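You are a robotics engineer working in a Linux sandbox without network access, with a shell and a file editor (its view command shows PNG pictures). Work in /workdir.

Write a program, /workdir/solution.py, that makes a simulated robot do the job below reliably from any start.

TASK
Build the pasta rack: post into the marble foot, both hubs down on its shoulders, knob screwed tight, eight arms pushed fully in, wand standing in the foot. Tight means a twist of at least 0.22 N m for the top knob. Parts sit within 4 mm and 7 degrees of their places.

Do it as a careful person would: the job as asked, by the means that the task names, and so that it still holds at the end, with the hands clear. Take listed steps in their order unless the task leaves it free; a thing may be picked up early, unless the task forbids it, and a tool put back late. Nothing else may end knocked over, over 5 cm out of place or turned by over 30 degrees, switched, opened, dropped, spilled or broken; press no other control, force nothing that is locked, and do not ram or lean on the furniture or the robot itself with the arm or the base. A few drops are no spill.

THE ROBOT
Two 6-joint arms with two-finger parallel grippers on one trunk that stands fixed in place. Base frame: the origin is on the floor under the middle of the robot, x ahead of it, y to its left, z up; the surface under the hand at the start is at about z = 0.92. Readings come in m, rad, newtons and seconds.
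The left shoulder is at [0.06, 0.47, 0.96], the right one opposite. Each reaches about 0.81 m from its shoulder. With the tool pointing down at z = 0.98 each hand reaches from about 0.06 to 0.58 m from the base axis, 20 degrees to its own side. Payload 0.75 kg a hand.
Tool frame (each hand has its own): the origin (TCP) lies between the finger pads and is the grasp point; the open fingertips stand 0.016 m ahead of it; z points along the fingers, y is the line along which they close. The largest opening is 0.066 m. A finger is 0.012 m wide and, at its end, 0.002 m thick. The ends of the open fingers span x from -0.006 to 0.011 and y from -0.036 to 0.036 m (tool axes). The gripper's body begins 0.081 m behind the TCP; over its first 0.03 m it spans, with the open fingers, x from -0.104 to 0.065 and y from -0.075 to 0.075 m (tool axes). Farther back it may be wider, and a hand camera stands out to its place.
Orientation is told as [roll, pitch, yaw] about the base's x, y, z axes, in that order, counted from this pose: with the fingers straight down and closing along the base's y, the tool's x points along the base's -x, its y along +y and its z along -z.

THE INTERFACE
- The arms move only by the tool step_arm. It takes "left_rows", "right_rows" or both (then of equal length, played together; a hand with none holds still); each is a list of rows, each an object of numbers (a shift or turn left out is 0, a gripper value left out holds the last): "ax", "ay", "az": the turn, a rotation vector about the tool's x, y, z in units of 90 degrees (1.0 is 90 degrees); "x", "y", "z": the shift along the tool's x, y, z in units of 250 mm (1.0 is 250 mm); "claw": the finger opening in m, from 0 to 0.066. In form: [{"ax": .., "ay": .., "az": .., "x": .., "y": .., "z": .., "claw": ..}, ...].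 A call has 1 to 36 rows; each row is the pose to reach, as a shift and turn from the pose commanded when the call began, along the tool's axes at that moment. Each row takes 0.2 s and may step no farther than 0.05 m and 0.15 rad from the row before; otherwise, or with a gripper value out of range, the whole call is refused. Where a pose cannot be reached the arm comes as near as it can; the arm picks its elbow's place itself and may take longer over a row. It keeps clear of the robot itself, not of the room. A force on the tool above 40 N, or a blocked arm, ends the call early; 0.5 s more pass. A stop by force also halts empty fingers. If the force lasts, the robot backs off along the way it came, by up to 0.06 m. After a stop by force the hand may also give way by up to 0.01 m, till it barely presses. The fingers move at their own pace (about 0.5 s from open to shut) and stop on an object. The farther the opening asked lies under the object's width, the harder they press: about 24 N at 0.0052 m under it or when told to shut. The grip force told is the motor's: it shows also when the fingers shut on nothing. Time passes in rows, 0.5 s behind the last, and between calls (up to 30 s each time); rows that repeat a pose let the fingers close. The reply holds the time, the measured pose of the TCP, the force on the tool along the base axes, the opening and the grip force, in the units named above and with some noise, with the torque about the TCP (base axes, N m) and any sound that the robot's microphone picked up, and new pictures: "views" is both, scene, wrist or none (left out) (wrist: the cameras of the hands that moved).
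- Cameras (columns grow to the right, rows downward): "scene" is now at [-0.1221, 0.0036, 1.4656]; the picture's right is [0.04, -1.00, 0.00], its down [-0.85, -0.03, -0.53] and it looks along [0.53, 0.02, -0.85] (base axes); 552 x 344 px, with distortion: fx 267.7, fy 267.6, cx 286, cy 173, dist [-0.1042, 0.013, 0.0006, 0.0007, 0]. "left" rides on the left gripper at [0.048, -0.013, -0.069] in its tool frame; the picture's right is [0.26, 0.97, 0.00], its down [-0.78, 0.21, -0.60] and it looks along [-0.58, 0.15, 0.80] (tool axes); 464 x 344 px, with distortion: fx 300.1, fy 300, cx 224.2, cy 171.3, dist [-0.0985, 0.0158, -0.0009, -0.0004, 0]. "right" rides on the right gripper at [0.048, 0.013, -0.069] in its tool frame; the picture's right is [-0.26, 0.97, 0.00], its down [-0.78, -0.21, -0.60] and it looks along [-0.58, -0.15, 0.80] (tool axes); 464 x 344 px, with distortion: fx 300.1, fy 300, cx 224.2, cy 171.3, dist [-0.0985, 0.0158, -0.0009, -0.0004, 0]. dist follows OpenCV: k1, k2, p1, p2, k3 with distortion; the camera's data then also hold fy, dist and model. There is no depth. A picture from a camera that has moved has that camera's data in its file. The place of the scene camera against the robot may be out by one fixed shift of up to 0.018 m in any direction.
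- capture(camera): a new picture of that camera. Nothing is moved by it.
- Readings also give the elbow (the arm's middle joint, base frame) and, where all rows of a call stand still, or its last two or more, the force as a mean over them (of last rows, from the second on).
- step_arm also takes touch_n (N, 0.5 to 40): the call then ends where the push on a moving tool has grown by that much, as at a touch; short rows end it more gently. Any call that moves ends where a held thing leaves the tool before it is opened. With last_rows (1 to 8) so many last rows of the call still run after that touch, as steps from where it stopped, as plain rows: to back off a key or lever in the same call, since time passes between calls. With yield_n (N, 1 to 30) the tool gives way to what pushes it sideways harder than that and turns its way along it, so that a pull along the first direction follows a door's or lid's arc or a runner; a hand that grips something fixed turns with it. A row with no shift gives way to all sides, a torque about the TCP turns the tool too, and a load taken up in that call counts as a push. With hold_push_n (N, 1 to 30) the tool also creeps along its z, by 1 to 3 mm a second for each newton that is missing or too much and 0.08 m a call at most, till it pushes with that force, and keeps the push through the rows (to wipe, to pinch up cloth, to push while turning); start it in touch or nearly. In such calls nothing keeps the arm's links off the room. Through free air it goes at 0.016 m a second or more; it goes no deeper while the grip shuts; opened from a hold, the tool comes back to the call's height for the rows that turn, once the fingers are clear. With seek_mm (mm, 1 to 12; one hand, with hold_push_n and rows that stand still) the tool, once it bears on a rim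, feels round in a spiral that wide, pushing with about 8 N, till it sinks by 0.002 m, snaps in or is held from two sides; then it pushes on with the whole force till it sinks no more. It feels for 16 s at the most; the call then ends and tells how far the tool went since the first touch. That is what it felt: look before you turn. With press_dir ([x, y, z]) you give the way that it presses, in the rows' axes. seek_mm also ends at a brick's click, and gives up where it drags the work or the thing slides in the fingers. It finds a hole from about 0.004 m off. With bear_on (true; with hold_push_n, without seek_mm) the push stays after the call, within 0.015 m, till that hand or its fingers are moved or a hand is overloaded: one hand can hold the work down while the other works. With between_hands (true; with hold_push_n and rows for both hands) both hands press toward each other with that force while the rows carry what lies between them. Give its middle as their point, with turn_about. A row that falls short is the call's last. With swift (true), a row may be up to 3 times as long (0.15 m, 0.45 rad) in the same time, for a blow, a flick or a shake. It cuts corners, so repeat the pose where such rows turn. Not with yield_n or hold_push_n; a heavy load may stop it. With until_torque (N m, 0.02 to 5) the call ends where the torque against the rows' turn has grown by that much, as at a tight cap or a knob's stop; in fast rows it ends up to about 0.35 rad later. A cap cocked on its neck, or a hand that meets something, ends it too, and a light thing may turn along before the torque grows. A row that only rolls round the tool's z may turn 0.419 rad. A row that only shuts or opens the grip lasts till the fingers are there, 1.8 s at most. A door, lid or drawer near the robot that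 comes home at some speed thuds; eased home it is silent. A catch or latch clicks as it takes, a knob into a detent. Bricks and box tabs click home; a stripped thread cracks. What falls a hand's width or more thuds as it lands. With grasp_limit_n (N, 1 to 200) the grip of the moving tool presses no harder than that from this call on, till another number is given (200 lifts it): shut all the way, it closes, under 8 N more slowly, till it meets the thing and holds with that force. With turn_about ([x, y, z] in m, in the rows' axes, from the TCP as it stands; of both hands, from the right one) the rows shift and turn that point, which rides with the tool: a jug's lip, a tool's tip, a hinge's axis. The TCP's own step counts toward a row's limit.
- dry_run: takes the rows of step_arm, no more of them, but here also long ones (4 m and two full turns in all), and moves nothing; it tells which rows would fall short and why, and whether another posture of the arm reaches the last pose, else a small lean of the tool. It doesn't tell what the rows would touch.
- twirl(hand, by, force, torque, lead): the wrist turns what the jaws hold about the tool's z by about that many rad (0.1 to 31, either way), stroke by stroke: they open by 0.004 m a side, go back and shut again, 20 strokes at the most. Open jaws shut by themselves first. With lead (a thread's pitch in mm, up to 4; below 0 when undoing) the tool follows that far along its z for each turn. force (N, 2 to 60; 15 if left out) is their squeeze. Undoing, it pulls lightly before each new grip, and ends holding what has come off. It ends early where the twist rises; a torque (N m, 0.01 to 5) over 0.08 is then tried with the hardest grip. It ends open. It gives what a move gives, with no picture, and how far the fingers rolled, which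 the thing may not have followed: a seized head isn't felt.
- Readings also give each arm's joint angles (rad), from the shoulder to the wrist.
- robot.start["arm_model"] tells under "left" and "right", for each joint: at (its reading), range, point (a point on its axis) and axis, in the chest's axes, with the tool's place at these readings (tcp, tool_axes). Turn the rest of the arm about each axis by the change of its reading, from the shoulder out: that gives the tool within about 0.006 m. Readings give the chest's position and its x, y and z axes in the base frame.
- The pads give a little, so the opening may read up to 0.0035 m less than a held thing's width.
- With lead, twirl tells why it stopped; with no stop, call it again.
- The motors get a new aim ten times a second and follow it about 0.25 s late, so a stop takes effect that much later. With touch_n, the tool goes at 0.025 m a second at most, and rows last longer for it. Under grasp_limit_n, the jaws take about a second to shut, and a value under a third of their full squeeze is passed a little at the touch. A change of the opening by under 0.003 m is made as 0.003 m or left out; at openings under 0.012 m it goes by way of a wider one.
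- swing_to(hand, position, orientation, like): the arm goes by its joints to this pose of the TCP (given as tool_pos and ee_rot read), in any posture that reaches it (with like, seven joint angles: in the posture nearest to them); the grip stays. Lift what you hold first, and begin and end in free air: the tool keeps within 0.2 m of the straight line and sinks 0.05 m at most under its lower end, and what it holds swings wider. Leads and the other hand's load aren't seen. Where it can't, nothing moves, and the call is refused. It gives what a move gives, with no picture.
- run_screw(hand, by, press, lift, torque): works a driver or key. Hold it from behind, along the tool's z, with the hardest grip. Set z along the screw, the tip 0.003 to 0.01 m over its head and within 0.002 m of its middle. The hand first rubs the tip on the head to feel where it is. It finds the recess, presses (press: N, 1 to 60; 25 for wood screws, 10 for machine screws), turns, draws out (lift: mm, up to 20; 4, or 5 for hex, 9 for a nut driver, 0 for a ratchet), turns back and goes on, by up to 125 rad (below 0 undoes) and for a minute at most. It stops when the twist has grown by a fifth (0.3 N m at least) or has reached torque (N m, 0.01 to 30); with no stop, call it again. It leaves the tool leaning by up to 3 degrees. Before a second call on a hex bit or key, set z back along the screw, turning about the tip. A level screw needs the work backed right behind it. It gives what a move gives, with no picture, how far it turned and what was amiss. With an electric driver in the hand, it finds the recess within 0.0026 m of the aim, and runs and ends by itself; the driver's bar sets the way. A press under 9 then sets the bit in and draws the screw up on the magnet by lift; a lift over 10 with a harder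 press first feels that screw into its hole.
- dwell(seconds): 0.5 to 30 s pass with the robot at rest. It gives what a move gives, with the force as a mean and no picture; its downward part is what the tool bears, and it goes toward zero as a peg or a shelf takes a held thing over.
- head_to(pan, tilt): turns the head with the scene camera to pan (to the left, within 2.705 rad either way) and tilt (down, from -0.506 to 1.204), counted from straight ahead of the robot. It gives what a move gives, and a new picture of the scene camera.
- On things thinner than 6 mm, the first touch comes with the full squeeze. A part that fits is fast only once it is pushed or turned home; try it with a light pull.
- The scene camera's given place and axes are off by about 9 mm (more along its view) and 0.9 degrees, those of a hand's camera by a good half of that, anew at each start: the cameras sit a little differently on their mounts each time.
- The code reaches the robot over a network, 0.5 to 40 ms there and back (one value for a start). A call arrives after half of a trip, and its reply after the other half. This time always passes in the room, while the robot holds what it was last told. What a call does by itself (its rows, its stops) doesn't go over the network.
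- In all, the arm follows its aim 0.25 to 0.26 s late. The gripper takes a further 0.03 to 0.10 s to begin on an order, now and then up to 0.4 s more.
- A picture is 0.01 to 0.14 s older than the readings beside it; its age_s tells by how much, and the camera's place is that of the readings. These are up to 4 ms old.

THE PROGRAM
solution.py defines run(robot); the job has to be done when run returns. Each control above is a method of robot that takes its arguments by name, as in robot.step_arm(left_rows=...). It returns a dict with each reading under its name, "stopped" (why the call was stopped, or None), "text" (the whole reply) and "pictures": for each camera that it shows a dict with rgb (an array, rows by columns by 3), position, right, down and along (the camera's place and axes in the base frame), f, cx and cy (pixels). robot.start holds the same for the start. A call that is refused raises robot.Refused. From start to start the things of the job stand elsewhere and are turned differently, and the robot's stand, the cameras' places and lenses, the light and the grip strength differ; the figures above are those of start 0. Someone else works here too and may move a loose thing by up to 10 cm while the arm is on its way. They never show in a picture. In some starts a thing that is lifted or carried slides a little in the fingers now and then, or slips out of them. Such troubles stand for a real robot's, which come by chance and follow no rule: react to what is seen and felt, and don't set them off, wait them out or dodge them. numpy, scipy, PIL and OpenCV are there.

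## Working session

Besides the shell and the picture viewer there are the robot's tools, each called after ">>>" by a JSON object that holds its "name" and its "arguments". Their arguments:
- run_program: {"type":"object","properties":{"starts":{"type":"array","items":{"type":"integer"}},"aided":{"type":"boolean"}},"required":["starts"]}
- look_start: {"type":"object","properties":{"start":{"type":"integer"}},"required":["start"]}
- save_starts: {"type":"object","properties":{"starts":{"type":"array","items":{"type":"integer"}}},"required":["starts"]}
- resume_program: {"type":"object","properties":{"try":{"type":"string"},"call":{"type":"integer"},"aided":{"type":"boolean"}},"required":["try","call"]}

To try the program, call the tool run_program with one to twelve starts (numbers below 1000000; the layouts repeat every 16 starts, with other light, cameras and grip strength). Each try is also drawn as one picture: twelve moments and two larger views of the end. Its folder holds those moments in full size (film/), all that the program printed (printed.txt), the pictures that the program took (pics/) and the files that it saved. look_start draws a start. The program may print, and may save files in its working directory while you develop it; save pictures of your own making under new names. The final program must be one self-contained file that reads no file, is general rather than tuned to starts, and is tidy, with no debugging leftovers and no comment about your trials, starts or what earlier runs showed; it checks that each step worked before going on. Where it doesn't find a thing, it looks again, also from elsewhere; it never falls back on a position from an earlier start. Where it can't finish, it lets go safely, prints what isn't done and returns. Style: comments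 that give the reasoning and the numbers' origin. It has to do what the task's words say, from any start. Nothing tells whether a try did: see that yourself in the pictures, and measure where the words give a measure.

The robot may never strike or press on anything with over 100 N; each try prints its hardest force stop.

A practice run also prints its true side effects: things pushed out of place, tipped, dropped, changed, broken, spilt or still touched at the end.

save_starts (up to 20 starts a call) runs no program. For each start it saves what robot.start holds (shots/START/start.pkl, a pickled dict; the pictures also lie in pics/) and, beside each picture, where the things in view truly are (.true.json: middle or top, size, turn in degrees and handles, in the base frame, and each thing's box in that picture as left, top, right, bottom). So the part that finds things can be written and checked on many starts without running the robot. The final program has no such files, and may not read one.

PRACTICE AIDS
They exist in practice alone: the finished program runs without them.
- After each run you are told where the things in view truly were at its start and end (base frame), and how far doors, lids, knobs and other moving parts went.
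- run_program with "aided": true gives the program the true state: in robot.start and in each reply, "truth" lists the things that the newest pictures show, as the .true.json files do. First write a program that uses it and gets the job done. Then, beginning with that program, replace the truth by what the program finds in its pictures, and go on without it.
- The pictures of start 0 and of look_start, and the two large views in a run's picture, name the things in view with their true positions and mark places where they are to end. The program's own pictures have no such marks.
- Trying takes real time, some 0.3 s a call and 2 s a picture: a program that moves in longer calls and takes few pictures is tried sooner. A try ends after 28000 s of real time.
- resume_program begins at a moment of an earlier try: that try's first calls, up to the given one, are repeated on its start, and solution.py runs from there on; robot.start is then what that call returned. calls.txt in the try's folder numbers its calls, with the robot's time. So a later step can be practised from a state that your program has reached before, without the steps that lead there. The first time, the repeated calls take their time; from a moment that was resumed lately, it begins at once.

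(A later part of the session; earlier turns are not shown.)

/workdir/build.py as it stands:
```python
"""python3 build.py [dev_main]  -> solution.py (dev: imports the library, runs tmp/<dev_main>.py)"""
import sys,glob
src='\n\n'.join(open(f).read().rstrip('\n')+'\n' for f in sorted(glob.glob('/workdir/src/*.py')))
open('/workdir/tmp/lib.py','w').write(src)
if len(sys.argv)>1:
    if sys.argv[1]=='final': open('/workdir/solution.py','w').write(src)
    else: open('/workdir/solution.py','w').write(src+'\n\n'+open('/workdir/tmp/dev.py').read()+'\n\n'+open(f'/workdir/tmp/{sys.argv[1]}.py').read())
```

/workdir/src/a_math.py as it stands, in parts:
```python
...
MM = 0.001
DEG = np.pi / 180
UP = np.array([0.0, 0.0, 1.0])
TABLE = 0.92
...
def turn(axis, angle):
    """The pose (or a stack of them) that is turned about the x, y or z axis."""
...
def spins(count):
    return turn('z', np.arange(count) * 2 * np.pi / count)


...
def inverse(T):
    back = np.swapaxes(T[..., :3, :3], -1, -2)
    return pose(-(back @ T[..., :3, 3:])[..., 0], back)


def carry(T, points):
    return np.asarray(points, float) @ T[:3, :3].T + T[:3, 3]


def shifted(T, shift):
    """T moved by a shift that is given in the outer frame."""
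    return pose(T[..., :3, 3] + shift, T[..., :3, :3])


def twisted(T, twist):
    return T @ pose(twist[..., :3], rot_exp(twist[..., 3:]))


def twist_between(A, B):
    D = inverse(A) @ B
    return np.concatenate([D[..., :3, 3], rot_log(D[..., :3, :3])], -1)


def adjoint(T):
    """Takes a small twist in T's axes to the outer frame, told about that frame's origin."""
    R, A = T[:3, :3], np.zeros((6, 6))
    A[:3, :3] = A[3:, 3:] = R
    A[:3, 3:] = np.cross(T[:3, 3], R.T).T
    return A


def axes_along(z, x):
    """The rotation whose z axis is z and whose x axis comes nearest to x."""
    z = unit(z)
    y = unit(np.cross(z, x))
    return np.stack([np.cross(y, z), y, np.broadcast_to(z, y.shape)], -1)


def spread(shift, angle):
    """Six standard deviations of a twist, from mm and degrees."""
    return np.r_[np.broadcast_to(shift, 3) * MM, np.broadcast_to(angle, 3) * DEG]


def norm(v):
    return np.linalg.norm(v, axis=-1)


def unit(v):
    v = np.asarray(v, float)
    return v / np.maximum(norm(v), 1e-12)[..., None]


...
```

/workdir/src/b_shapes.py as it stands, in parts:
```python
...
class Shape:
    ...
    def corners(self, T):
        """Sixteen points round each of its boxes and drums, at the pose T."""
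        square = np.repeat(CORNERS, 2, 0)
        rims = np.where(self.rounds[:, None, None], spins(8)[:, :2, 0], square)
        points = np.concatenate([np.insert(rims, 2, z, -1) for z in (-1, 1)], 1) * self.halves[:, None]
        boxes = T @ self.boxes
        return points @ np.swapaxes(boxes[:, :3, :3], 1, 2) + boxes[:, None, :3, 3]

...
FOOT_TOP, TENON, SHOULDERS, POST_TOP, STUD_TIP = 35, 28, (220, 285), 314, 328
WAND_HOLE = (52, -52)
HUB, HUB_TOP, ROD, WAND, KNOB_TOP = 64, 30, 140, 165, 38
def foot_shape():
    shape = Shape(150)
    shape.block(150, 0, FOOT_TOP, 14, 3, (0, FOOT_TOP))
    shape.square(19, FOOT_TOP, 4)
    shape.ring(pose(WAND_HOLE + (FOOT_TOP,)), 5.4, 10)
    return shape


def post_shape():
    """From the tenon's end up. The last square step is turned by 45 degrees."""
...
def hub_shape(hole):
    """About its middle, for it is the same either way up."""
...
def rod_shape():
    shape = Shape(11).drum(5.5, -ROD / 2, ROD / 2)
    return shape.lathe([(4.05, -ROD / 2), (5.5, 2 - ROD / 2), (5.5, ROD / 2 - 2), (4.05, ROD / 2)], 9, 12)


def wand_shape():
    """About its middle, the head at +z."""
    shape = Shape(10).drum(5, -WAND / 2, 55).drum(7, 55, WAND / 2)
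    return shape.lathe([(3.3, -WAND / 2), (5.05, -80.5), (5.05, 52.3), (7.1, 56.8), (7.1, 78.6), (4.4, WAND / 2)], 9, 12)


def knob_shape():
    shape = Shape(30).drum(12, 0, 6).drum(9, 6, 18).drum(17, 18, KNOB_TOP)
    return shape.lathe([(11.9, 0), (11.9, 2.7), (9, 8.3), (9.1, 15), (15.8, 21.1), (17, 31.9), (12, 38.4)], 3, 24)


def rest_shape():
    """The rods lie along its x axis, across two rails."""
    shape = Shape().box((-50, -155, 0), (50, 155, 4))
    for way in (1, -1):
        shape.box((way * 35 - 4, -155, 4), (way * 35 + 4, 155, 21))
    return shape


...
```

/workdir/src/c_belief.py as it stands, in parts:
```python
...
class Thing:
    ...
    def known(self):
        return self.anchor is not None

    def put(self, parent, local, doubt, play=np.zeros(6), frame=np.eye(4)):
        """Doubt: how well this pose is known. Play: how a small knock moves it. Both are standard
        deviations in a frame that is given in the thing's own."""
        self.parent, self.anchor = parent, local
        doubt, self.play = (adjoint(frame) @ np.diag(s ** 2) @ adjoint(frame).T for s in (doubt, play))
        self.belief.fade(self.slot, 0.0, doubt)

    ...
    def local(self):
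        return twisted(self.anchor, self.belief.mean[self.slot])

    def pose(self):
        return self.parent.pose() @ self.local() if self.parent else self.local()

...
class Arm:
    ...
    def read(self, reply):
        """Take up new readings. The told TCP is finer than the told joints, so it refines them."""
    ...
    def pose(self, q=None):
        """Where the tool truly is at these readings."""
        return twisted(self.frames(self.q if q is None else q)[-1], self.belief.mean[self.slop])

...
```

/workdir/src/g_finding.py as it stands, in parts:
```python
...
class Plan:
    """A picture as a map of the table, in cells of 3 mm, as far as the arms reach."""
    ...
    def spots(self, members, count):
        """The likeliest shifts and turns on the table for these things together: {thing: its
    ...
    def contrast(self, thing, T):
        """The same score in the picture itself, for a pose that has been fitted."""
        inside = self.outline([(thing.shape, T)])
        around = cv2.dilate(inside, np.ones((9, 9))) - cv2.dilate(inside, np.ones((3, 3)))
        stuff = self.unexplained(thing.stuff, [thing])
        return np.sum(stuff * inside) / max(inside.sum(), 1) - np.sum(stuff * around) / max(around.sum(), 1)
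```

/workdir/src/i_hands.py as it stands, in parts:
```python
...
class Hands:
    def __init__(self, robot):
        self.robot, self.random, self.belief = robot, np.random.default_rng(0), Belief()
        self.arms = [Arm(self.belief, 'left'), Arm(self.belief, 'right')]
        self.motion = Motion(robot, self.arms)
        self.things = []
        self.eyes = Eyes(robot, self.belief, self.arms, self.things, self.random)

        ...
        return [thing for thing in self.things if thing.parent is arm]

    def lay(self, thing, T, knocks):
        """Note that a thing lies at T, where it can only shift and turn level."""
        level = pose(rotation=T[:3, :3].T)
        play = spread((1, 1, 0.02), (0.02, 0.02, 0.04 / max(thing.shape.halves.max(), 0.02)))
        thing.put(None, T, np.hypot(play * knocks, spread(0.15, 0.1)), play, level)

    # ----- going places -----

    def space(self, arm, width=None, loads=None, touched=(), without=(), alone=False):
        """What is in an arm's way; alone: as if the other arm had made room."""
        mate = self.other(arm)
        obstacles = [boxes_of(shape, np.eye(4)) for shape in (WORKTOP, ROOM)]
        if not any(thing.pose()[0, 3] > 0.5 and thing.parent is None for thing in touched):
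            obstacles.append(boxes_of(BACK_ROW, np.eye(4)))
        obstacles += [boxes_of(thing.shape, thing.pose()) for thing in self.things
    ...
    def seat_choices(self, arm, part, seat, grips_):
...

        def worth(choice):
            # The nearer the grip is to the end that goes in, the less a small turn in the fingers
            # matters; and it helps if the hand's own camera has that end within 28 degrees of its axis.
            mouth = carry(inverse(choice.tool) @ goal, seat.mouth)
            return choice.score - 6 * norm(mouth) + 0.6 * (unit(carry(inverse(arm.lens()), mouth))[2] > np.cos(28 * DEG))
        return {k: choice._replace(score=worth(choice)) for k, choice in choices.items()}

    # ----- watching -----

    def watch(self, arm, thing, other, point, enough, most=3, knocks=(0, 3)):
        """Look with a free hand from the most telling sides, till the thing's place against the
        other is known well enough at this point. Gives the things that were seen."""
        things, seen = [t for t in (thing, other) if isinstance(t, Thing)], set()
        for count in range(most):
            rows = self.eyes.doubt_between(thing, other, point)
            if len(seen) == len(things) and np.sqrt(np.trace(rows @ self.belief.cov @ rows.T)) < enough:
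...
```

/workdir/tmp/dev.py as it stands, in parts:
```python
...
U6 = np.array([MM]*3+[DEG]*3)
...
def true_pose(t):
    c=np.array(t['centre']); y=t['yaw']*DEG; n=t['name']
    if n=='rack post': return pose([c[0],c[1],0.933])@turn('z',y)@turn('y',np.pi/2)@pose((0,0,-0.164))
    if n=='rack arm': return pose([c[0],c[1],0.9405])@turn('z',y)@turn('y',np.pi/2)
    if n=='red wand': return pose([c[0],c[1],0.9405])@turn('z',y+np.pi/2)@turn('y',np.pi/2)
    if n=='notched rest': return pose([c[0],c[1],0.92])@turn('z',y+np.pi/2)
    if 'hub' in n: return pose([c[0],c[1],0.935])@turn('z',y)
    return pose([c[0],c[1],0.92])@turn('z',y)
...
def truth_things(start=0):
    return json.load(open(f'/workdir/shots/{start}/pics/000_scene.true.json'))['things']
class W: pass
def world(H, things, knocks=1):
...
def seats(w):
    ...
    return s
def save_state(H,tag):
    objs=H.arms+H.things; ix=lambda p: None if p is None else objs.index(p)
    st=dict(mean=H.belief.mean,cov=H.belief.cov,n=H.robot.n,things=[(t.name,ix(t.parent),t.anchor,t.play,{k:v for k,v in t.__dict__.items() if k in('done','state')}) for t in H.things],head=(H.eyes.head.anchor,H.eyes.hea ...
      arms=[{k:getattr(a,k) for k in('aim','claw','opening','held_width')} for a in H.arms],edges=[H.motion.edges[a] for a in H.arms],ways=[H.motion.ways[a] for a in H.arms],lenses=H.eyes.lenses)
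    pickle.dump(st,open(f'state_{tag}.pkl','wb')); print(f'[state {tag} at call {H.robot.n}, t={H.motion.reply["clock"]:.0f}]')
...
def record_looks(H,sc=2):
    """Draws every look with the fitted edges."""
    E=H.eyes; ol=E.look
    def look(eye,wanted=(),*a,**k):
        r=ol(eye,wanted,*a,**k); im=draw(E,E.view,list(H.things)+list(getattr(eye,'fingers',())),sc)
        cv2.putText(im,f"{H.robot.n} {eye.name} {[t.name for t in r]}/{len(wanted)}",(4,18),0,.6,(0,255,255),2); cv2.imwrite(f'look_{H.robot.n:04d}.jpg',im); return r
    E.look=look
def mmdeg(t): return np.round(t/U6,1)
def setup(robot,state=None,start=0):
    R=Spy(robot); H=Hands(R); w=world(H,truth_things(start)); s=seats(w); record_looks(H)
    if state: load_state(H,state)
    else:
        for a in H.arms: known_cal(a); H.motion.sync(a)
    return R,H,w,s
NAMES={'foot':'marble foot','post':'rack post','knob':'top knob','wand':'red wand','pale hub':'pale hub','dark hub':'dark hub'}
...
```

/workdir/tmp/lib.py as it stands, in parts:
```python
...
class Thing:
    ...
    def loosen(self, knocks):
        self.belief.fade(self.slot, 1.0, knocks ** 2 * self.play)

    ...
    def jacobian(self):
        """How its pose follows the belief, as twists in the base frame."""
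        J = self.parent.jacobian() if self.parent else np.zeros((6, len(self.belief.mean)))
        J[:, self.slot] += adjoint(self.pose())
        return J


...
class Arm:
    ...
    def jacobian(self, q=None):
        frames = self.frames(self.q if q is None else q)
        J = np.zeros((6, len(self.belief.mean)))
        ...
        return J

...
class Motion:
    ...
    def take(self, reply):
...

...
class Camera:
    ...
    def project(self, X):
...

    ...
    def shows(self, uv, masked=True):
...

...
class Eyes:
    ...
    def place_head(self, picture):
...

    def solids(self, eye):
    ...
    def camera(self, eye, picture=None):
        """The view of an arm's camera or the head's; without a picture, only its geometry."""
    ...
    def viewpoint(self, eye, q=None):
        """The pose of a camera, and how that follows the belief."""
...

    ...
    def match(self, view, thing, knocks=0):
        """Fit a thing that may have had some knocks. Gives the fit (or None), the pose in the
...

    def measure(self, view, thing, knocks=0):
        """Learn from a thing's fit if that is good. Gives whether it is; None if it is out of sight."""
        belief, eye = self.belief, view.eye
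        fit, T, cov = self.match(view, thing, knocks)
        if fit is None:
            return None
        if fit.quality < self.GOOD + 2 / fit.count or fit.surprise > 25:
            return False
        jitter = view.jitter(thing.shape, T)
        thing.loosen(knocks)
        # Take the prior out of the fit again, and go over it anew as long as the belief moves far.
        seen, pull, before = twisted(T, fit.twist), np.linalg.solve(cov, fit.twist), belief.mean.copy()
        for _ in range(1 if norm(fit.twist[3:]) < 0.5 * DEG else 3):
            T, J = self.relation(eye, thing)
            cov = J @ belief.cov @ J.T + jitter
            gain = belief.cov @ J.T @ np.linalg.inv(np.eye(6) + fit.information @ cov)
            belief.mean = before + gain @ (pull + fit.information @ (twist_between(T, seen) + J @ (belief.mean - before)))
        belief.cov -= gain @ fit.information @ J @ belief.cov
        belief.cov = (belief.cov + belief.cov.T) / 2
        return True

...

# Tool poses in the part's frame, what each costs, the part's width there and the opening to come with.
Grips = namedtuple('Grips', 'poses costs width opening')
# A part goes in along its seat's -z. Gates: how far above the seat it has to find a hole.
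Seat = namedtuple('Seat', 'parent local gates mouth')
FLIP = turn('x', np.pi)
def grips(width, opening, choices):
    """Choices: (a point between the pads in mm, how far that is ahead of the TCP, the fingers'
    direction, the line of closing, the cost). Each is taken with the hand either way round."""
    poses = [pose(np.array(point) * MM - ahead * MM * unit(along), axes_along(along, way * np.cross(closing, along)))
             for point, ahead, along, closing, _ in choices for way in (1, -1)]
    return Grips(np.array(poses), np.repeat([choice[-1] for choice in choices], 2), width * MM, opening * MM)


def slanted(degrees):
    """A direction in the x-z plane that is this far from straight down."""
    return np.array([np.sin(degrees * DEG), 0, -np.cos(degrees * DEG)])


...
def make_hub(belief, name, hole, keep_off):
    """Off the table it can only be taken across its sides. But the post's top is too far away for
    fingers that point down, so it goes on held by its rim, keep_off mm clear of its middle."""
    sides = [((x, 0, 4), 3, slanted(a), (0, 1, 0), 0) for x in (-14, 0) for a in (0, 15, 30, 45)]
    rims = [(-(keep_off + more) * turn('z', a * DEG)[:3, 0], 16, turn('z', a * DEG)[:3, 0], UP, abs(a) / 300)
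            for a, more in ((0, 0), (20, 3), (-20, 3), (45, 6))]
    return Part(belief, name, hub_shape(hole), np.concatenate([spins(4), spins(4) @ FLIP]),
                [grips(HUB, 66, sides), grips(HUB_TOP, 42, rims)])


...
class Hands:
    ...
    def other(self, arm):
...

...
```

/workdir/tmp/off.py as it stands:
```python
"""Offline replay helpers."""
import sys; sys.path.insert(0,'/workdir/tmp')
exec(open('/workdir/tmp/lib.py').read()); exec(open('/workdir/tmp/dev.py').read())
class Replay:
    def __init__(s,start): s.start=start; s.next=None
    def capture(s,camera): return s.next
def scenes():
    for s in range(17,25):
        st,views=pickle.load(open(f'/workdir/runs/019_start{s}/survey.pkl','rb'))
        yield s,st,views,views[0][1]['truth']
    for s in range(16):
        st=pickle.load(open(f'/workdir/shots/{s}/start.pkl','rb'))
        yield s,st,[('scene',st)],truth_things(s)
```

View /workdir/tmp/s1.png

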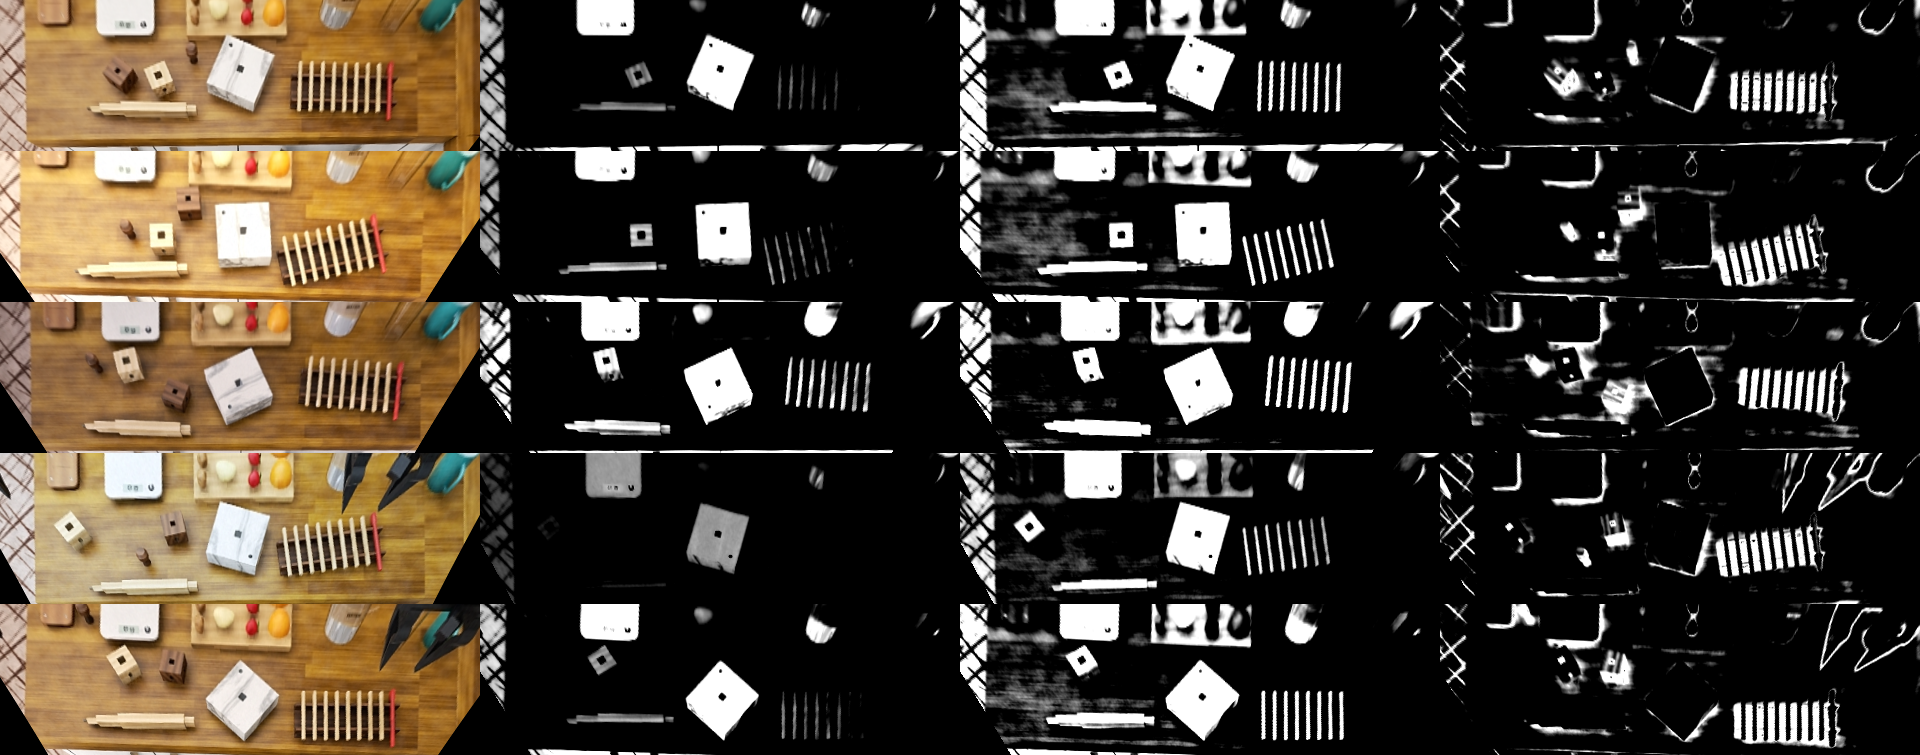

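```bash
cd /workdir && cat > src/h_parts.py <<'E'
# ---------------------------------------------------------------------------------------------
# The parts: how each lies, how it can be gripped, which of its poses look alike, where it belongs.
# ---------------------------------------------------------------------------------------------

# Tool poses in the part's frame, what each costs, the part's width there and the opening to come with.
Grips = namedtuple('Grips', 'poses costs width opening')
# A part goes in along its seat's -z, its mouth first. Gates: how far above the seat it meets a hole.
Seat = namedtuple('Seat', 'parent local gates mouth')
FLIP = turn('x', np.pi)


def grips(width, opening, choices):
    """Choices: (a point between the pads in mm, how far that is ahead of the TCP, the fingers'
    direction, the line of closing, the cost). Each is taken with the hand either way round."""
    poses = [pose(np.array(point) * MM - ahead * MM * unit(along), axes_along(along, way * np.cross(closing, along)))
             for point, ahead, along, closing, _ in choices for way in (1, -1)]
    return Grips(np.array(poses), np.repeat([choice[-1] for choice in choices], 2), width * MM, opening * MM)


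def slanted(degrees):
    """A direction in the x-z plane that is this far from straight down."""
    return np.array([np.sin(degrees * DEG), 0, -np.cos(degrees * DEG)])


class Part(Thing):
    def __init__(self, belief, name, shape, stuff, tilts, alike=spins(1), grips_=(), middle=0):
        """Tilts: the angles (degrees) from upright at which it can lie, the usual one first."""
        super().__init__(belief, name, shape)
        self.stuff, self.alike, self.grips, self.middle = stuff, alike, grips_, middle * MM * UP
        lying = [turn('y', tilt * DEG) @ pose(-self.middle) for tilt in tilts]
        self.restings = [shifted(T, (TABLE - shape.corners(T)[..., 2].min()) * UP) for T in lying]
        self.seat = None

    def centre(self):
        return carry(self.pose(), self.middle)

    def lay(self, T, knocks, askew=0):
        """Note that it lies at T, where it can only shift and turn level. Askew: by how many mm it
        may be propped up on something."""
        level, size = pose(self.middle, T[:3, :3].T), max(self.shape.halves.max(), 0.02)
        play = spread((1, 1, 0.02), (0.02, 0.02, 0.06 / size))
        propped = spread((0, 0, askew), (0.04 * askew / size, 0.04 * askew / size, 0))
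        self.put(None, T, norm(np.c_[play * knocks, propped, spread(0.15, 0.1)]), play, level)
        self.seat = None


def make_post(belief):
    # It balances 140 mm above the tenon's end.
    choices = [((-2, 0, z), 4, slanted(a), (0, 1, 0), abs(z - 130) / 150) for z in (105, 130, 155) for a in range(45, 136, 15)]
    return Part(belief, 'post', post_shape(), 'pale', [90], spins(4), [grips(26, 44, choices)], 164)


def make_hub(belief, stuff, hole, keep_off):
    """Off the table it can only be taken across its sides. But the post's top is too far away for
    fingers that point down, so it goes on held by its rim, keep_off mm clear of its middle."""
    sides = [((x, 0, 4), 3, slanted(a), (0, 1, 0), 0) for x in (-14, 0) for a in (0, 15, 30, 45)]
    rims = [(-(keep_off + more) * turn('z', a * DEG)[:3, 0], 16, turn('z', a * DEG)[:3, 0], UP, abs(a) / 300)
            for a, more in ((0, 0), (20, 3), (-20, 3), (45, 6))]
    return Part(belief, stuff + ' hub', hub_shape(hole), stuff, [0, 90], np.concatenate([spins(4), spins(4) @ FLIP]),
                [grips(HUB, 66, sides), grips(HUB_TOP, 42, rims)])


def make_knob(belief):
    choices = [((0, 0, 27), 4, slanted(a), (0, 1, 0), 0) for a in range(0, 91, 15)]
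    return Part(belief, 'knob', knob_shape(), 'dark', [0, 85, 180], spins(24), [grips(32, 50, choices)], 19)


def make_rod(belief, name):
    choices = [((0, 0, z), 5, slanted(a), (0, 1, 0), 0) for z in (-52, -18, 0, 18, 52) for a in (30, 45, 60, 75, 90)]
    return Part(belief, name, rod_shape(), 'pale', [90], np.concatenate([spins(16), spins(16) @ FLIP]), [grips(10, 22, choices)])


def make_wand(belief):
    choices = [((0, 0, z), 5, slanted(a), (0, 1, 0), 0) for z in (-10, 8, 26) for a in range(45, 136, 15)]
    return Part(belief, 'wand', wand_shape(), 'red', [90], spins(16), [grips(10, 22, choices)])


class Kit:
    """All the parts. The task's "arms" are called rods here, to tell them from the robot's."""

    def __init__(self, belief):
        self.foot = Part(belief, 'foot', foot_shape(), 'marble', [0])
        self.rest = Part(belief, 'rest', rest_shape(), None, [0])
        self.post, self.knob, self.wand = make_post(belief), make_knob(belief), make_wand(belief)
        self.pale, self.dark = make_hub(belief, 'pale', 21, 17), make_hub(belief, 'dark', 14.2, 14)
        self.rods = [make_rod(belief, f'rod {k + 1}') for k in range(8)]
        self.parts = [self.foot, self.post, self.rest, self.wand, *self.rods, self.pale, self.dark, self.knob]
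        # Nine notches, 33 mm apart; the wand lies in the last, by its shaft.
        for k, part in enumerate(self.rods + [self.wand]):
            notch = pose(np.array([-8 * (k == 8), 33 * (4 - k), 20.7]) * MM) @ turn('y', np.pi / 2)
            part.put(self.rest, notch, spread((0.3, 0.4, 1.5), 0.3), spread((0.2, 0.3, 1), 0.2))

        def at(x, y, z):
            return pose(np.array([x, y, z]) * MM)
        under_hub, sunk = -HUB_TOP / 2 * MM * UP, 25
        self.seats = {
            self.post: Seat(self.foot, at(0, 0, FOOT_TOP - TENON), [TENON * MM], np.zeros(3)),
            self.pale: Seat(self.post, at(0, 0, SHOULDERS[0] + HUB_TOP / 2),
                            [(z - SHOULDERS[0]) * MM for z in (STUD_TIP, POST_TOP, SHOULDERS[1])], under_hub),
            self.dark: Seat(self.post, at(0, 0, SHOULDERS[1] + HUB_TOP / 2) @ turn('z', 45 * DEG),
                            [(z - SHOULDERS[1]) * MM for z in (STUD_TIP, POST_TOP)], under_hub),
            self.knob: Seat(self.post, at(0, 0, SHOULDERS[1] + HUB_TOP), [13 * MM], np.zeros(3)),
            self.wand: Seat(self.foot, at(*WAND_HOLE, FOOT_TOP - sunk + WAND / 2), [sunk * MM], -WAND / 2 * MM * UP)}
        self.holes = [Seat(hub, T @ at((HUB + ROD) / 2 - 19.3, 0, 0) @ turn('y', np.pi / 2), [19.3 * MM], -ROD / 2 * MM * UP)
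                      for hub in (self.pale, self.dark) for T in spins(4)]
E
python3 - <<'E'
p='/workdir/src/c_belief.py'; s=open(p).read()
s=s.replace("return self.anchor is not None\n","return self.anchor is not None and getattr(self.parent, 'known', True)\n")
open(p,'w').write(s)
p='/workdir/src/i_hands.py'; s=open(p).read()
a=s.index("    def lay(self, thing, T, knocks):"); b=s.index("    # ----- going places")
s=s[:a]+s[b:]
s=s.replace("        self.things = []\n","        self.kit = Kit(self.belief)\n        self.things = self.kit.parts\n")
a=s.index("        def worth(choice):"); b=s.index("    # ----- watching")
s=s[:a].rstrip('\n')+'''
        # The nearer the grip is to the end that goes in, the less a small turn in the fingers matters.
        return {k: choice._replace(score=choice.score - 6 * norm(carry(inverse(choice.tool) @ goal, seat.mouth)))
                for k, choice in choices.items()}

'''+s[b:]
open(p,'w').write(s)
E
cat >> src/g_finding.py <<'E'

    def darkness(self, point):
        """How dark a spot is against the 9 mm round it, from 0 to 1."""
        ring = point + 0.011 * spins(8)[:, :3, 0]
        uv = self.view.project(carry(inverse(self.view.pose), np.vstack([point + 0.002 * spins(8)[:, :3, 0], ring])))
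        grey = cv2.remap(self.view.image, uv[None].astype(np.float32), None, cv2.INTER_LINEAR)[0].sum(1)
        return 1 - grey[:8].mean() / np.median(grey[8:]) if self.view.shows(uv).all() else 0.0


def find(eyes, view, part, askew=0):
    """Search the table for a part, with what it carries. If it isn't there it is left unknown."""
    view.pose, view.solids = eyes.viewpoint(view.eye)[0], eyes.solids(view.eye)
    plan, found = Plan(view), []
    for resting in part.restings[:None if askew else 1]:
        members = {part: resting} if part.stuff else {p: resting @ p.local() for p in eyes.things if p.parent is part}
        for score, spot in plan.spots(members, 5):
            part.lay(spot @ resting, 6, askew)
            if not part.stuff:
                found.append((score + 0.7, part.pose()))
                continue
            fit = eyes.match(view, part)[0]
            if fit and fit.quality > eyes.GOOD:
                T = twisted(part.pose(), fit.twist)
                found.append((fit.quality + 0.5 * plan.contrast(part, T) - 0.004 * fit.surprise, T))
                if DEBUG: DEBUG.append((part.name, score, fit.quality, fit.count, plan.contrast(part, T), fit.surprise, T))
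    part.anchor = None
    if found:
        score, T = max(found, key=lambda f: f[0])
        part.lay(T, 4, askew)
        eyes.measure(view, part)
    return part.known
E
python3 - <<'E'
p='/workdir/tmp/dev.py'; s=open(p).read()
a=s.index("class W: pass"); b=s.index("def save_state")
s=s[:a]+'''TRUE={'foot':'marble foot','post':'rack post','knob':'top knob','wand':'red wand','pale hub':'pale hub','dark hub':'dark hub','rest':'notched rest'}
def true_of(part,things):
    c=[true_pose(t) for t in things if t['name']==TRUE.get(part.name,'rack arm')]
    if not c: return None
    return min(c,key=lambda T:norm(carry(T,part.middle)-part.centre())) if part.known else c[0]
def world(H, things, knocks=1):
    K=H.kit
    for p in K.parts:
        if p.parent is None: p.lay(true_of(p,things),knocks)
    return K
'''+s[b:]
s=s.replace("w=world(H,truth_things(start)); s=seats(w); record_looks(H)","w=H.kit; record_looks(H)").replace("return R,H,w,s","return R,H,w")
s="DEBUG=None\n"+s
open(p,'w').write(s)
E
python3 build.py
cat > tmp/o5.py <<'E'
exec(open('/workdir/tmp/off.py').read())
sel=list(map(int,sys.argv[1:]))
for s,st,views,truth in scenes():
    if sel and s not in sel: continue
    R=Replay(st); H=Hands(R); E=H.eyes; K=H.kit; r=views[0][1]; H.motion.take(r); E.place_head(r['pictures']['scene'])
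    v=E.camera(E.head,r['pictures']['scene']); t0=time.time(); line=f'{s:2d}'
    for p in (K.foot,K.post,K.rest,K.pale,K.dark,K.knob):
        DEBUG=[0]; ok=find(E,v,p)
        if p is K.rest: line+=f' rods {sum(bool(E.measure(v,x)) for x in [K.wand]+K.rods)}'
        if not ok: line+=f' | {p.name} MISSING'; continue
        T=true_of(p,truth); d=(p.centre()-carry(T,p.middle))*1e3
        ang=min(norm(twist_between(T@a,p.pose())[3:]) for a in (spins(4) if p is K.foot else p.alike))/DEG
        line+=f' | {p.name[:4]} {norm(d):.0f}/{ang:.0f}'
        c=[(x[2]+.5*x[4]-.004*x[5],x) for x in DEBUG[1:]]
        good=[x for x in c if norm(carry(x[1][6],p.middle)-carry(T,p.middle))<0.035]; bad=[x for x in c if norm(carry(x[1][6],p.middle)-carry(T,p.middle))>=0.035]
        for g in (good,bad):
            if g: x=max(g,key=lambda x:x[0]); line+=f' {"+" if g is good else "-"}{x[1][2]:.2f},{x[1][4]:.2f}'
        if p is K.foot:
            P=Plan(v); dk=[P.darkness(carry(T@np.eye(4) if 0 else p.pose()@a,np.array(WAND_HOLE+(FOOT_TOP,))*MM)) for a in spins(4)]; k=int(np.argmax(dk))
            line+=f' hole{"OK" if norm(twist_between(T,p.pose()@spins(4)[k])[3:])<.2 else "BAD"} {sorted(dk)[-1]:.2f},{sorted(dk)[-2]:.2f}'
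    print(line,f'{time.time()-t0:.0f}s',flush=True)
E
python3 tmp/o5.py
```

```text
17 | foot 33/1 +0.83,0.87 -0.55,0.85 holeOK 0.55,0.05 | post 24/1 +0.87,0.54 -0.68,0.43 rods 9 | rest 34/1 | pale 26/1 +0.94,0.62 | dark 29/2 +0.83,0.43 | knob 43/5 -0.90,0.74 5s
18 | foot 26/1 +0.83,0.69 holeOK 0.63,0.08 | post 27/1 +0.90,0.75 rods 9 | rest 23/0 | pale 32/1 +0.88,0.43 | dark 22/0 +0.81,0.42 | knob 10/5 +0.95,0.57 -0.56,0.07 5s
19 | foot 20/1 +0.85,0.85 holeOK 0.40,0.04 | post 23/2 +0.86,0.62 -0.64,0.48 rods 9 | rest 14/2 | pale 23/1 +0.79,0.58 | dark 26/1 +0.82,0.29 | knob 30/7 +0.92,0.62 5s
20 | foot 20/1 +0.85,0.94 holeOK 0.62,0.09 | post 18/1 +0.88,0.83 -0.68,0.69 rods 9 | rest 16/0 | pale 22/1 +0.92,0.52 | dark 19/1 +0.80,0.43 | knob 28/2 +0.88,0.73 -0.56,0.13 5s
21 | foot 20/1 +0.82,0.92 -0.58,0.86 holeOK 0.57,0.08 | post 17/0 +0.86,0.94 -0.69,0.73 rods 9 | rest 20/0 | pale 19/0 +0.89,0.80 | dark 24/1 +0.79,0.40 | knob 36/4 -0.83,0.59 5s
22 | foot 14/1 +0.80,0.94 -0.60,0.86 holeOK 0.45,0.07 | post 15/1 +0.88,0.90 -0.64,0.79 rods 9 | rest 6/1 | pale 17/0 +0.86,0.75 -0.56,0.40 | dark 15/1 +0.82,0.47 | knob 16/7 +0.81,0.44 -0.55,0.15 5s
23 | foot 25/1 +0.87,0.83 holeOK 0.55,0.06 | post 25/0 +0.86,0.55 -0.64,0.43 rods 9 | rest 27/0 | pale 31/1 +0.81,0.61 | dark 35/1 +0.83,0.39 | knob 37/1 -0.92,0.51 5s
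24 | foot 29/2 +0.87,0.96 holeOK 0.55,0.07 | post 32/0 +0.85,0.90 -0.63,0.77 rods 4 | rest 32/1 | pale 32/1 +0.89,0.71 -0.62,0.41 | dark 30/1 +0.81,0.16 | knob 38/4 -0.83,0.66 5s
 0 | foot 18/1 +0.80,0.90 holeOK 0.60,0.09 | post 22/1 +0.91,0.66 -0.65,0.55 rods 9 | rest 18/2 | pale 23/2 +0.87,0.60 | dark 31/0 +0.75,0.33 -0.59,0.18 | knob 33/1 +0.95,0.63 -0.56,0.37 5s
 1 | foot 41/1 -0.85,0.94 holeOK 0.59,0.10 | post MISSING rods 9 | rest 48/1 | pale 47/0 -0.88,0.66 | dark 53/0 -0.81,0.36 | knob 71/0 -0.84,0.65 5s
 2 | foot 12/1 +0.82,0.95 -0.58,0.80 holeOK 0.44,0.09 | post 16/1 +0.85,0.93 -0.55,-0.27 rods 9 | rest 14/0 | pale 9/0 +0.85,0.46 -0.61,0.34 | dark 11/0 +0.78,0.45 -0.62,0.32 | knob 33/5 +0.82,0.62 -0.59,-0.05 5s
 3 | foot 18/0 +0.88,0.95 holeOK 0.47,0.09 | post 17/1 +0.89,0.89 -0.62,0.73 rods 9 | rest 18/1 | pale 17/1 +0.81,0.69 | dark 18/0 +0.77,0.39 | knob 18/4 +0.81,0.62 5s
 4 | foot 21/2 +0.81,0.96 holeOK 0.67,0.08 | post 23/1 +0.84,0.89 -0.64,0.73 rods 9 | rest 15/1 | pale 21/1 +0.92,0.62 -0.56,0.33 | dark 17/2 +0.76,0.23 | knob 27/2 +0.74,0.59 -0.55,0.40 5s
 5 | foot 12/1 +0.77,0.95 holeOK 0.65,0.07 | post 11/1 +0.85,0.96 -0.65,0.75 rods 9 | rest 10/0 | pale 11/0 +0.92,0.83 | dark 12/1 +0.79,0.42 | knob 16/3 +0.79,0.58 5s
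 6 | foot 11/0 +0.88,0.90 -0.55,0.85 holeOK 0.49,0.09 | post 12/0 +0.92,0.72 -0.68,0.65 rods 9 | rest 11/0 | pale 15/1 +0.90,0.58 | dark 14/0 +0.82,0.50 | knob 31/7 +0.96,0.56 5s
 7 | foot 23/1 +0.81,0.89 -0.55,0.83 holeOK 0.54,0.07 | post 23/1 +0.90,0.70 -0.70,0.54 rods 9 | rest 25/1 | pale 24/0 +0.90,0.62 | dark 24/0 +0.84,0.34 | knob 33/2 +0.94,0.51 6s
 8 | foot 15/1 +0.80,0.88 holeOK 0.66,0.08 | post 14/1 +0.88,0.56 -0.67,0.46 rods 9 | rest 17/0 | pale 14/0 +0.81,0.54 -0.56,0.14 | dark 15/0 +0.81,0.24 -0.55,0.07 | knob 29/1 +0.85,0.59 -0.59,0.21 5s
 9 | foot 34/1 +0.85,0.79 holeOK 0.51,0.06 | post 34/1 +0.89,0.56 -0.88,0.56 rods 9 | rest 27/0 | pale 35/1 -0.87,0.57 | dark 43/1 -0.77,0.35 | knob 46/4 -0.96,0.64 5s
10 | foot 27/1 +0.83,0.84 -0.57,0.80 holeOK 0.41,0.03 | post 23/1 +0.88,0.64 -0.66,0.49 rods 6 | rest 39/0 | pale 27/0 +0.86,0.57 -0.56,0.39 | dark 27/2 +0.71,0.39 | knob 33/1 +0.93,0.62 -0.59,0.10 5s
11 | foot 14/1 +0.91,0.51 -0.56,0.48 holeOK 0.60,0.04 | post 13/1 +0.92,0.58 -0.67,0.51 rods 9 | rest 15/1 | pale 13/1 +0.89,0.53 | dark 14/2 +0.83,0.37 -0.72,0.44 | knob 17/1 +0.91,0.63 5s
12 | foot 12/1 +0.84,0.88 holeOK 0.60,0.07 | post 9/1 +0.87,0.74 -0.64,0.59 rods 9 | rest 19/1 | pale 10/1 +0.91,0.55 | dark 12/1 +0.82,0.49 | knob 16/7 +0.92,0.64 -0.58,0.22 5s
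13 | foot 11/2 +0.90,0.88 holeOK 0.50,0.08 | post 16/1 +0.90,0.72 -0.64,0.62 rods 9 | rest 2/1 | pale 18/2 +0.91,0.60 -0.56,0.30 | dark 23/2 +0.88,0.42 | knob 36/7 +0.98,0.60 -0.97,0.61 6s
14 | foot 12/1 +0.85,0.85 holeOK 0.75,0.08 | post MISSING rods 9 | rest 17/1 | pale 15/0 +0.87,0.59 | dark 14/1 +0.86,0.50 | knob 16/2 +0.96,0.52 5s
15 | foot 22/1 +0.80,0.96 holeOK 0.47,0.08 | post 21/0 +0.87,0.92 -0.65,0.80 rods 9 | rest 23/1 | pale 26/1 +0.83,0.65 -0.56,0.46 | dark 24/0 +0.74,0.34 | knob 23/7 +0.84,0.49 5s<string>:804: RuntimeWarning: Mean of empty slice.
numpy/_core/_methods.py:136: RuntimeWarning: invalid value encountered in divide
  ret = um.true_divide(
```

```bash
cd /workdir && cat > tmp/o6.py <<'E'
exec(open('/workdir/tmp/off.py').read())
sel=list(map(int,sys.argv[1:]))
for s,st,views,truth in scenes():
    if sel and s not in sel: continue
    R=Replay(st); H=Hands(R); E=H.eyes; K=H.kit; r=views[0][1]; H.motion.take(r); E.place_head(r['pictures']['scene'])
    v=E.camera(E.head,r['pictures']['scene']); print(s)
    for p in (K.foot,K.post,K.rest,K.pale,K.dark,K.knob):
        DEBUG=[0]; ok=find(E,v,p)
        if not ok: print(p.name,DEBUG); continue
        T=true_of(p,truth); J=adjoint(pose(-p.centre()))@p.jacobian()
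        print(' ',p.name,T[:2,3],(p.centre()-carry(T,p.middle))*1e3,np.sqrt(np.diag(J@H.belief.cov@J.T))[:3]*1e3,'head',mmdeg(H.belief.mean[E.head.slot]),np.sqrt(np.diag(H.belief.cov)[E.head.slot])/U6)
E
python3 tmp/o6.py 1 2 17 14
```

```text
17
  foot [ 0.43 -0.01] [32.14  7.09 -2.76] [3.75 3.82 0.17] head [-0.5 -4.1 -1.2 -0.3  0.  -0.1] [6.58 5.07 4.87 0.33 0.47 0.52]
  post [0.32 0.12] [23.04  7.33  1.66] [3.14 2.94 0.17] head [-1.1 -6.8 -1.8 -0.5  0.1 -0.1] [5.96 4.66 4.32 0.31 0.43 0.41]
  rest [ 0.38 -0.32] [35.  2.  0.] [4.   4.   0.17] head [-1.1 -6.8 -1.8 -0.5  0.1 -0.1] [5.96 4.66 4.32 0.31 0.43 0.41]
  pale hub [0.41 0.23] [23.12  7.16  2.47] [2.42 2.35 0.17] head [-1.  -6.8 -1.7 -0.5  0.1 -0.1] [5.8  4.41 4.12 0.29 0.42 0.39]
  dark hub [0.43 0.35] [25.51 10.12 -2.16] [2.42 2.21 0.17] head [-1.5 -6.6 -1.7 -0.5  0.1 -0.2] [5.64 4.32 3.99 0.29 0.4  0.35]
  knob [0.49 0.13] [37.62 10.15 -9.94] [2.02 1.99 0.17] head [-1.5 -6.7 -1.8 -0.5  0.1 -0.2] [5.56 4.29 3.88 0.28 0.39 0.34]
1
  foot [ 0.43 -0.01] [ 37.16 -12.42  13.68] [3.75 3.81 0.17] head [-0.9 -2.2  0.1 -0.2  0.1 -0.1] [6.48 4.83 4.52 0.32 0.49 0.48]
post [0]
  rest [ 0.38 -0.32] [ 47. -22.   0.] [4.   4.   0.17] head [-0.9 -2.2  0.1 -0.2  0.1 -0.1] [6.48 4.83 4.52 0.32 0.49 0.48]
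  pale hub [0.41 0.23] [ 34.05 -13.19  18.5 ] [3.07 2.84 0.17] head [-1.2 -3.3  0.3 -0.3  0.1 -0.2] [6.08 4.43 4.   0.3  0.46 0.41]
  dark hub [0.43 0.35] [43.93 -8.64  9.85] [2.79 2.48 0.17] head [-1.3 -3.5  0.6 -0.3  0.1 -0.2] [5.85 4.31 3.81 0.29 0.42 0.35]
  knob [0.49 0.13] [62.14 -8.31 -7.08] [2.16 2.13 0.17] head [-2.  -3.6  0.5 -0.3  0.1 -0.2] [5.79 4.29 3.69 0.29 0.41 0.34]
2
  foot [ 0.43 -0.03] [ 4.57 11.02 -1.78] [3.75 3.81 0.17] head [ 0.3  2.3  0.   0.2 -0.   0. ] [6.53 4.67 4.52 0.31 0.5  0.52]
  post [0.34 0.14] [ 3.84 13.21 -7.38] [3.22 2.96 0.17] head [ 1.8  2.1  0.1  0.1 -0.1  0.2] [5.87 4.34 4.   0.29 0.45 0.38]
  rest [ 0.45 -0.29] [ 7. 12.  0.] [4.   4.   0.17] head [ 1.8  2.1  0.1  0.1 -0.1  0.2] [5.87 4.34 4.   0.29 0.45 0.38]
  pale hub [0.53 0.29] [-3.67  9.17  1.14] [2.63 2.55 0.17] head [ 0.9  1.7  0.1  0.1 -0.1  0.1] [5.73 4.18 3.92 0.27 0.42 0.34]
  dark hub [0.45 0.12] [ 1.48 11.39 -0.96] [2.08 2.03 0.17] head [ 0.7  1.5 -0.1  0.1 -0.   0.1] [5.54 4.04 3.74 0.27 0.41 0.33]
  knob [0.4  0.45] [ 12.58  22.55 -20.11] [2.54 2.27 0.17] head [ 0.6  2.  -0.2  0.2 -0.   0.1] [5.37 3.99 3.65 0.26 0.39 0.29]
14
  foot [ 0.41 -0.04] [-5.49  8.11 -7.47] [3.74 3.81 0.17] head [-1.  -0.5 -0.2 -0.   0.1 -0.1] [6.31 4.15 3.74 0.25 0.42 0.55]
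post [0]
  rest [ 0.38 -0.35] [-13.  14.   0.] [4.   4.   0.17] head [-1.  -0.5 -0.2 -0.   0.1 -0.1] [6.31 4.15 3.74 0.25 0.42 0.55]
  pale hub [0.47 0.09] [ -2.25   8.33 -10.36] [2.89 2.85 0.17] head [-1.4 -0.5 -0.3 -0.   0.1 -0.2] [6.08 3.69 3.42 0.23 0.4  0.51]
  dark hub [0.5  0.43] [-5.85  8.21 -6.41] [3.23 2.72 0.17] head [-2.1 -0.5 -0.5 -0.   0.2 -0.2] [5.51 3.57 3.25 0.22 0.34 0.36]
  knob [0.55 0.17] [  0.7    9.18 -12.87] [2.11 2.11 0.17] head [-2.3 -0.4 -0.6 -0.   0.2 -0.2] [5.44 3.52 3.19 0.22 0.33 0.35]<string>:804: RuntimeWarning: Mean of empty slice.
numpy/_core/_methods.py:136: RuntimeWarning: invalid value encountered in divide
  ret = um.true_divide(
```

```bash
cd /workdir && sed -n 800,806p tmp/lib.py && python3 - <<'E'
p='/workdir/src/f_vision.py'; s=open(p).read()
s=s.replace('''    def measure(self, view, thing, knocks=0):
        """Learn from a thing's fit if that is good. Gives whether it is; None if it is out of sight."""''','''    def measure(self, view, thing, knocks=0, guessed=None):
        """Learn from a thing's fit if that is good. Gives whether it is; None if it is out of sight.
        Guessed: a thing whose place was read off this same picture, and so proves nothing."""''')
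s=s.replace("        thing.loosen(knocks)\n","        thing.loosen(knocks)\n        if guessed:\n            guessed.loosen(60)\n")
open(p,'w').write(s)
p='/workdir/src/g_finding.py'; s=open(p).read()
a=s.index("def find(")
s=s[:a]+'''def find(eyes, view, part, askew=0):
    """Search the table for a part, with what it carries. If it isn't there it is left unknown."""
    view.pose, view.solids = eyes.viewpoint(view.eye)[0], eyes.solids(view.eye)
    plan, found = Plan(view), []
    load = [other for other in eyes.things if other.parent is part]
    for resting in part.restings[:None if askew else 1]:
        members = {part: resting} if part.stuff else {other: resting @ other.local() for other in load}
        for score, spot in plan.spots(members, 5):
            part.lay(spot @ resting, 6, askew)
            if not part.stuff:
                found.append((score + 0.7, spot @ resting))
                continue
            fit = eyes.match(view, part)[0]
            if fit and fit.quality > eyes.GOOD:
                T = twisted(part.pose(), fit.twist)
                found.append((fit.quality + 0.5 * plan.contrast(part, T) - 0.004 * fit.surprise, spot @ resting))
                if DEBUG: DEBUG.append((part.name, score, fit.quality, fit.count, plan.contrast(part, T), fit.surprise, T))
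    for score, T in sorted(found, key=lambda f: -f[0]):
        part.lay(T, 6, askew)
        if score > 0.8 and any(eyes.measure(view, member, guessed=part) for member in members):
            return True
    part.anchor = None
    return False
'''
open(p,'w').write(s)
E
python3 build.py; python3 tmp/o6.py 1 2 17 14
```

```text
        return points[keep], uv[keep], normals[keep], np.c_[push, np.cross(points, push)][keep]

    def jitter(self, shape, T):
        """What one picture can't tell of a pose, as blur and bevels shift all edges by some 0.25 px."""
        middle = shape.points.mean(0)
        X = carry(T, middle)
        sight, pixel = unit(X) @ T[:3, :3], 0.25 * norm(X) / self.focal[0]
17
  foot [ 0.43 -0.01] [32.59  7.09 -0.06] [11.78 13.26  1.23] head [-0.1 -3.2 -2.7 -0.1  0.  -0. ] [9.87 7.93 8.24 0.53 0.66 0.66]
  post [0.32 0.12] [25.43  8.85  0.04] [11.67 12.87  1.22] head [-0.1 -4.8 -3.7 -0.3  0.1 -0.1] [9.75 7.77 8.06 0.5  0.63 0.62]
  rest [ 0.38 -0.32] [30.64 -0.83 -0.01] [13.19 14.1   1.22] head [-0.2 -6.1 -4.6 -0.5  0.1 -0.1] [9.64 7.71 7.95 0.49 0.62 0.62]
  pale hub [0.41 0.23] [25.14  8.4   0.05] [11.46 12.32  1.21] head [-0.4 -6.1 -4.1 -0.5  0.1 -0.1] [9.53 7.57 7.8  0.47 0.6  0.6 ]
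  dark hub [0.43 0.35] [23.28  9.05 -0.01] [11.69 12.26  1.21] head [-0.5 -5.8 -4.  -0.4  0.1 -0.1] [9.43 7.47 7.68 0.45 0.58 0.58]
  knob [0.49 0.13] [27.31  7.46 -0.05] [10.89 11.75  1.21] head [-0.5 -6.  -4.4 -0.4  0.1 -0.1] [9.34 7.4  7.58 0.45 0.57 0.57]
1
  foot [ 0.43 -0.01] [ 33.06 -12.83   0.11] [11.62 13.22  1.22] head [-0.4  5.8  4.4 -0.6  0.  -0.1] [9.87 7.51 8.51 0.53 0.66 0.65]
  post [0.32 0.12] [ 33.5  -10.41   0.  ] [11.66 12.81  1.21] head [-0.4  4.5  3.6 -0.7  0.1 -0.1] [9.75 7.33 8.33 0.5  0.64 0.61]
  rest [ 0.38 -0.32] [ 25.84 -14.8   -0.02] [12.91 14.08  1.21] head [-0.4  4.   3.2 -0.8  0.1 -0.1] [9.64 7.27 8.21 0.49 0.63 0.6 ]
  pale hub [0.41 0.23] [ 31.97 -12.35   0.09] [11.17 12.22  1.2 ] head [-0.6  3.9  3.6 -0.8  0.1 -0.2] [9.53 7.12 8.06 0.46 0.61 0.58]
  dark hub [0.43 0.35] [ 33.19 -11.44  -0.01] [11.51 12.17  1.21] head [-0.7  4.2  3.5 -0.8  0.1 -0.2] [9.43 7.01 7.94 0.45 0.6  0.56]
  knob [0.49 0.13] [ 32.43 -13.77  -0.13] [10.72 11.66  1.21] head [-0.7  3.9  2.8 -0.8  0.1 -0.2] [9.34 6.96 7.84 0.44 0.59 0.55]
2
  foot [ 0.43 -0.03] [ 5.79 11.39  0.  ] [11.61 13.15  1.21] head [-0.   0.1  0.1  0.2 -0.   0. ] [9.87 7.27 8.67 0.53 0.67 0.65]
  post [0.34 0.14] [ 1.   12.98 -0.  ] [11.71 13.    1.23] head [ 0.  -0.3 -0.1  0.1 -0.1  0.2] [9.74 7.1  8.5  0.5  0.64 0.6 ]
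  rest [ 0.45 -0.29] [ 7.27 13.99 -0.03] [13.67 13.89  1.22] head [-0.  -0.3 -0.1  0.1 -0.1  0.2] [9.63 7.06 8.38 0.5  0.63 0.6 ]
  pale hub [0.53 0.29] [ 1.03 12.45  0.01] [12.06 13.    1.21] head [-0.4 -0.5  0.1  0.1 -0.1  0.1] [9.53 6.94 8.25 0.47 0.62 0.57]
  dark hub [0.45 0.12] [ 2.81 12.69 -0.  ] [10.5  12.03  1.2 ] head [-0.1 -0.7 -0.1  0.1 -0.   0.1] [9.43 6.83 8.12 0.45 0.61 0.56]
  knob [0.4  0.45] [-0.9   9.42 -0.11] [11.71 12.27  1.22] head [ 0.2 -0.5 -0.4  0.2 -0.1  0.1] [9.34 6.75 8.01 0.44 0.6  0.54]
14
  foot [ 0.41 -0.04] [-2.34  6.42 -0.07] [11.39 12.96  1.21] head [ 0.1 -3.4 -3.4  0.3  0.1 -0.1] [9.87 8.49 7.26 0.53 0.64 0.67]
post [0]
  rest [ 0.38 -0.35] [-3.61  6.21 -0.02] [13.16 14.63  1.21] head [ 0.  -3.6 -3.8  0.2  0.1 -0.1] [9.75 8.41 7.14 0.52 0.63 0.66]
  pale hub [0.47 0.09] [-1.34  5.6  -0.09] [11.29 12.56  1.2 ] head [-0.1 -4.  -3.7  0.3  0.2 -0.1] [9.64 8.28 6.95 0.49 0.6  0.65]
  dark hub [0.5  0.43] [-1.44  5.21 -0.01] [12.26 13.7   1.2 ] head [ 0.2 -3.9 -4.   0.3  0.3 -0.2] [9.53 8.16 6.78 0.46 0.54 0.62]
  knob [0.55 0.17] [-1.91  3.95 -0.06] [11.2  12.23  1.21] head [ 0.3 -3.7 -4.2  0.3  0.3 -0.2] [9.43 8.09 6.67 0.45 0.53 0.61]
```

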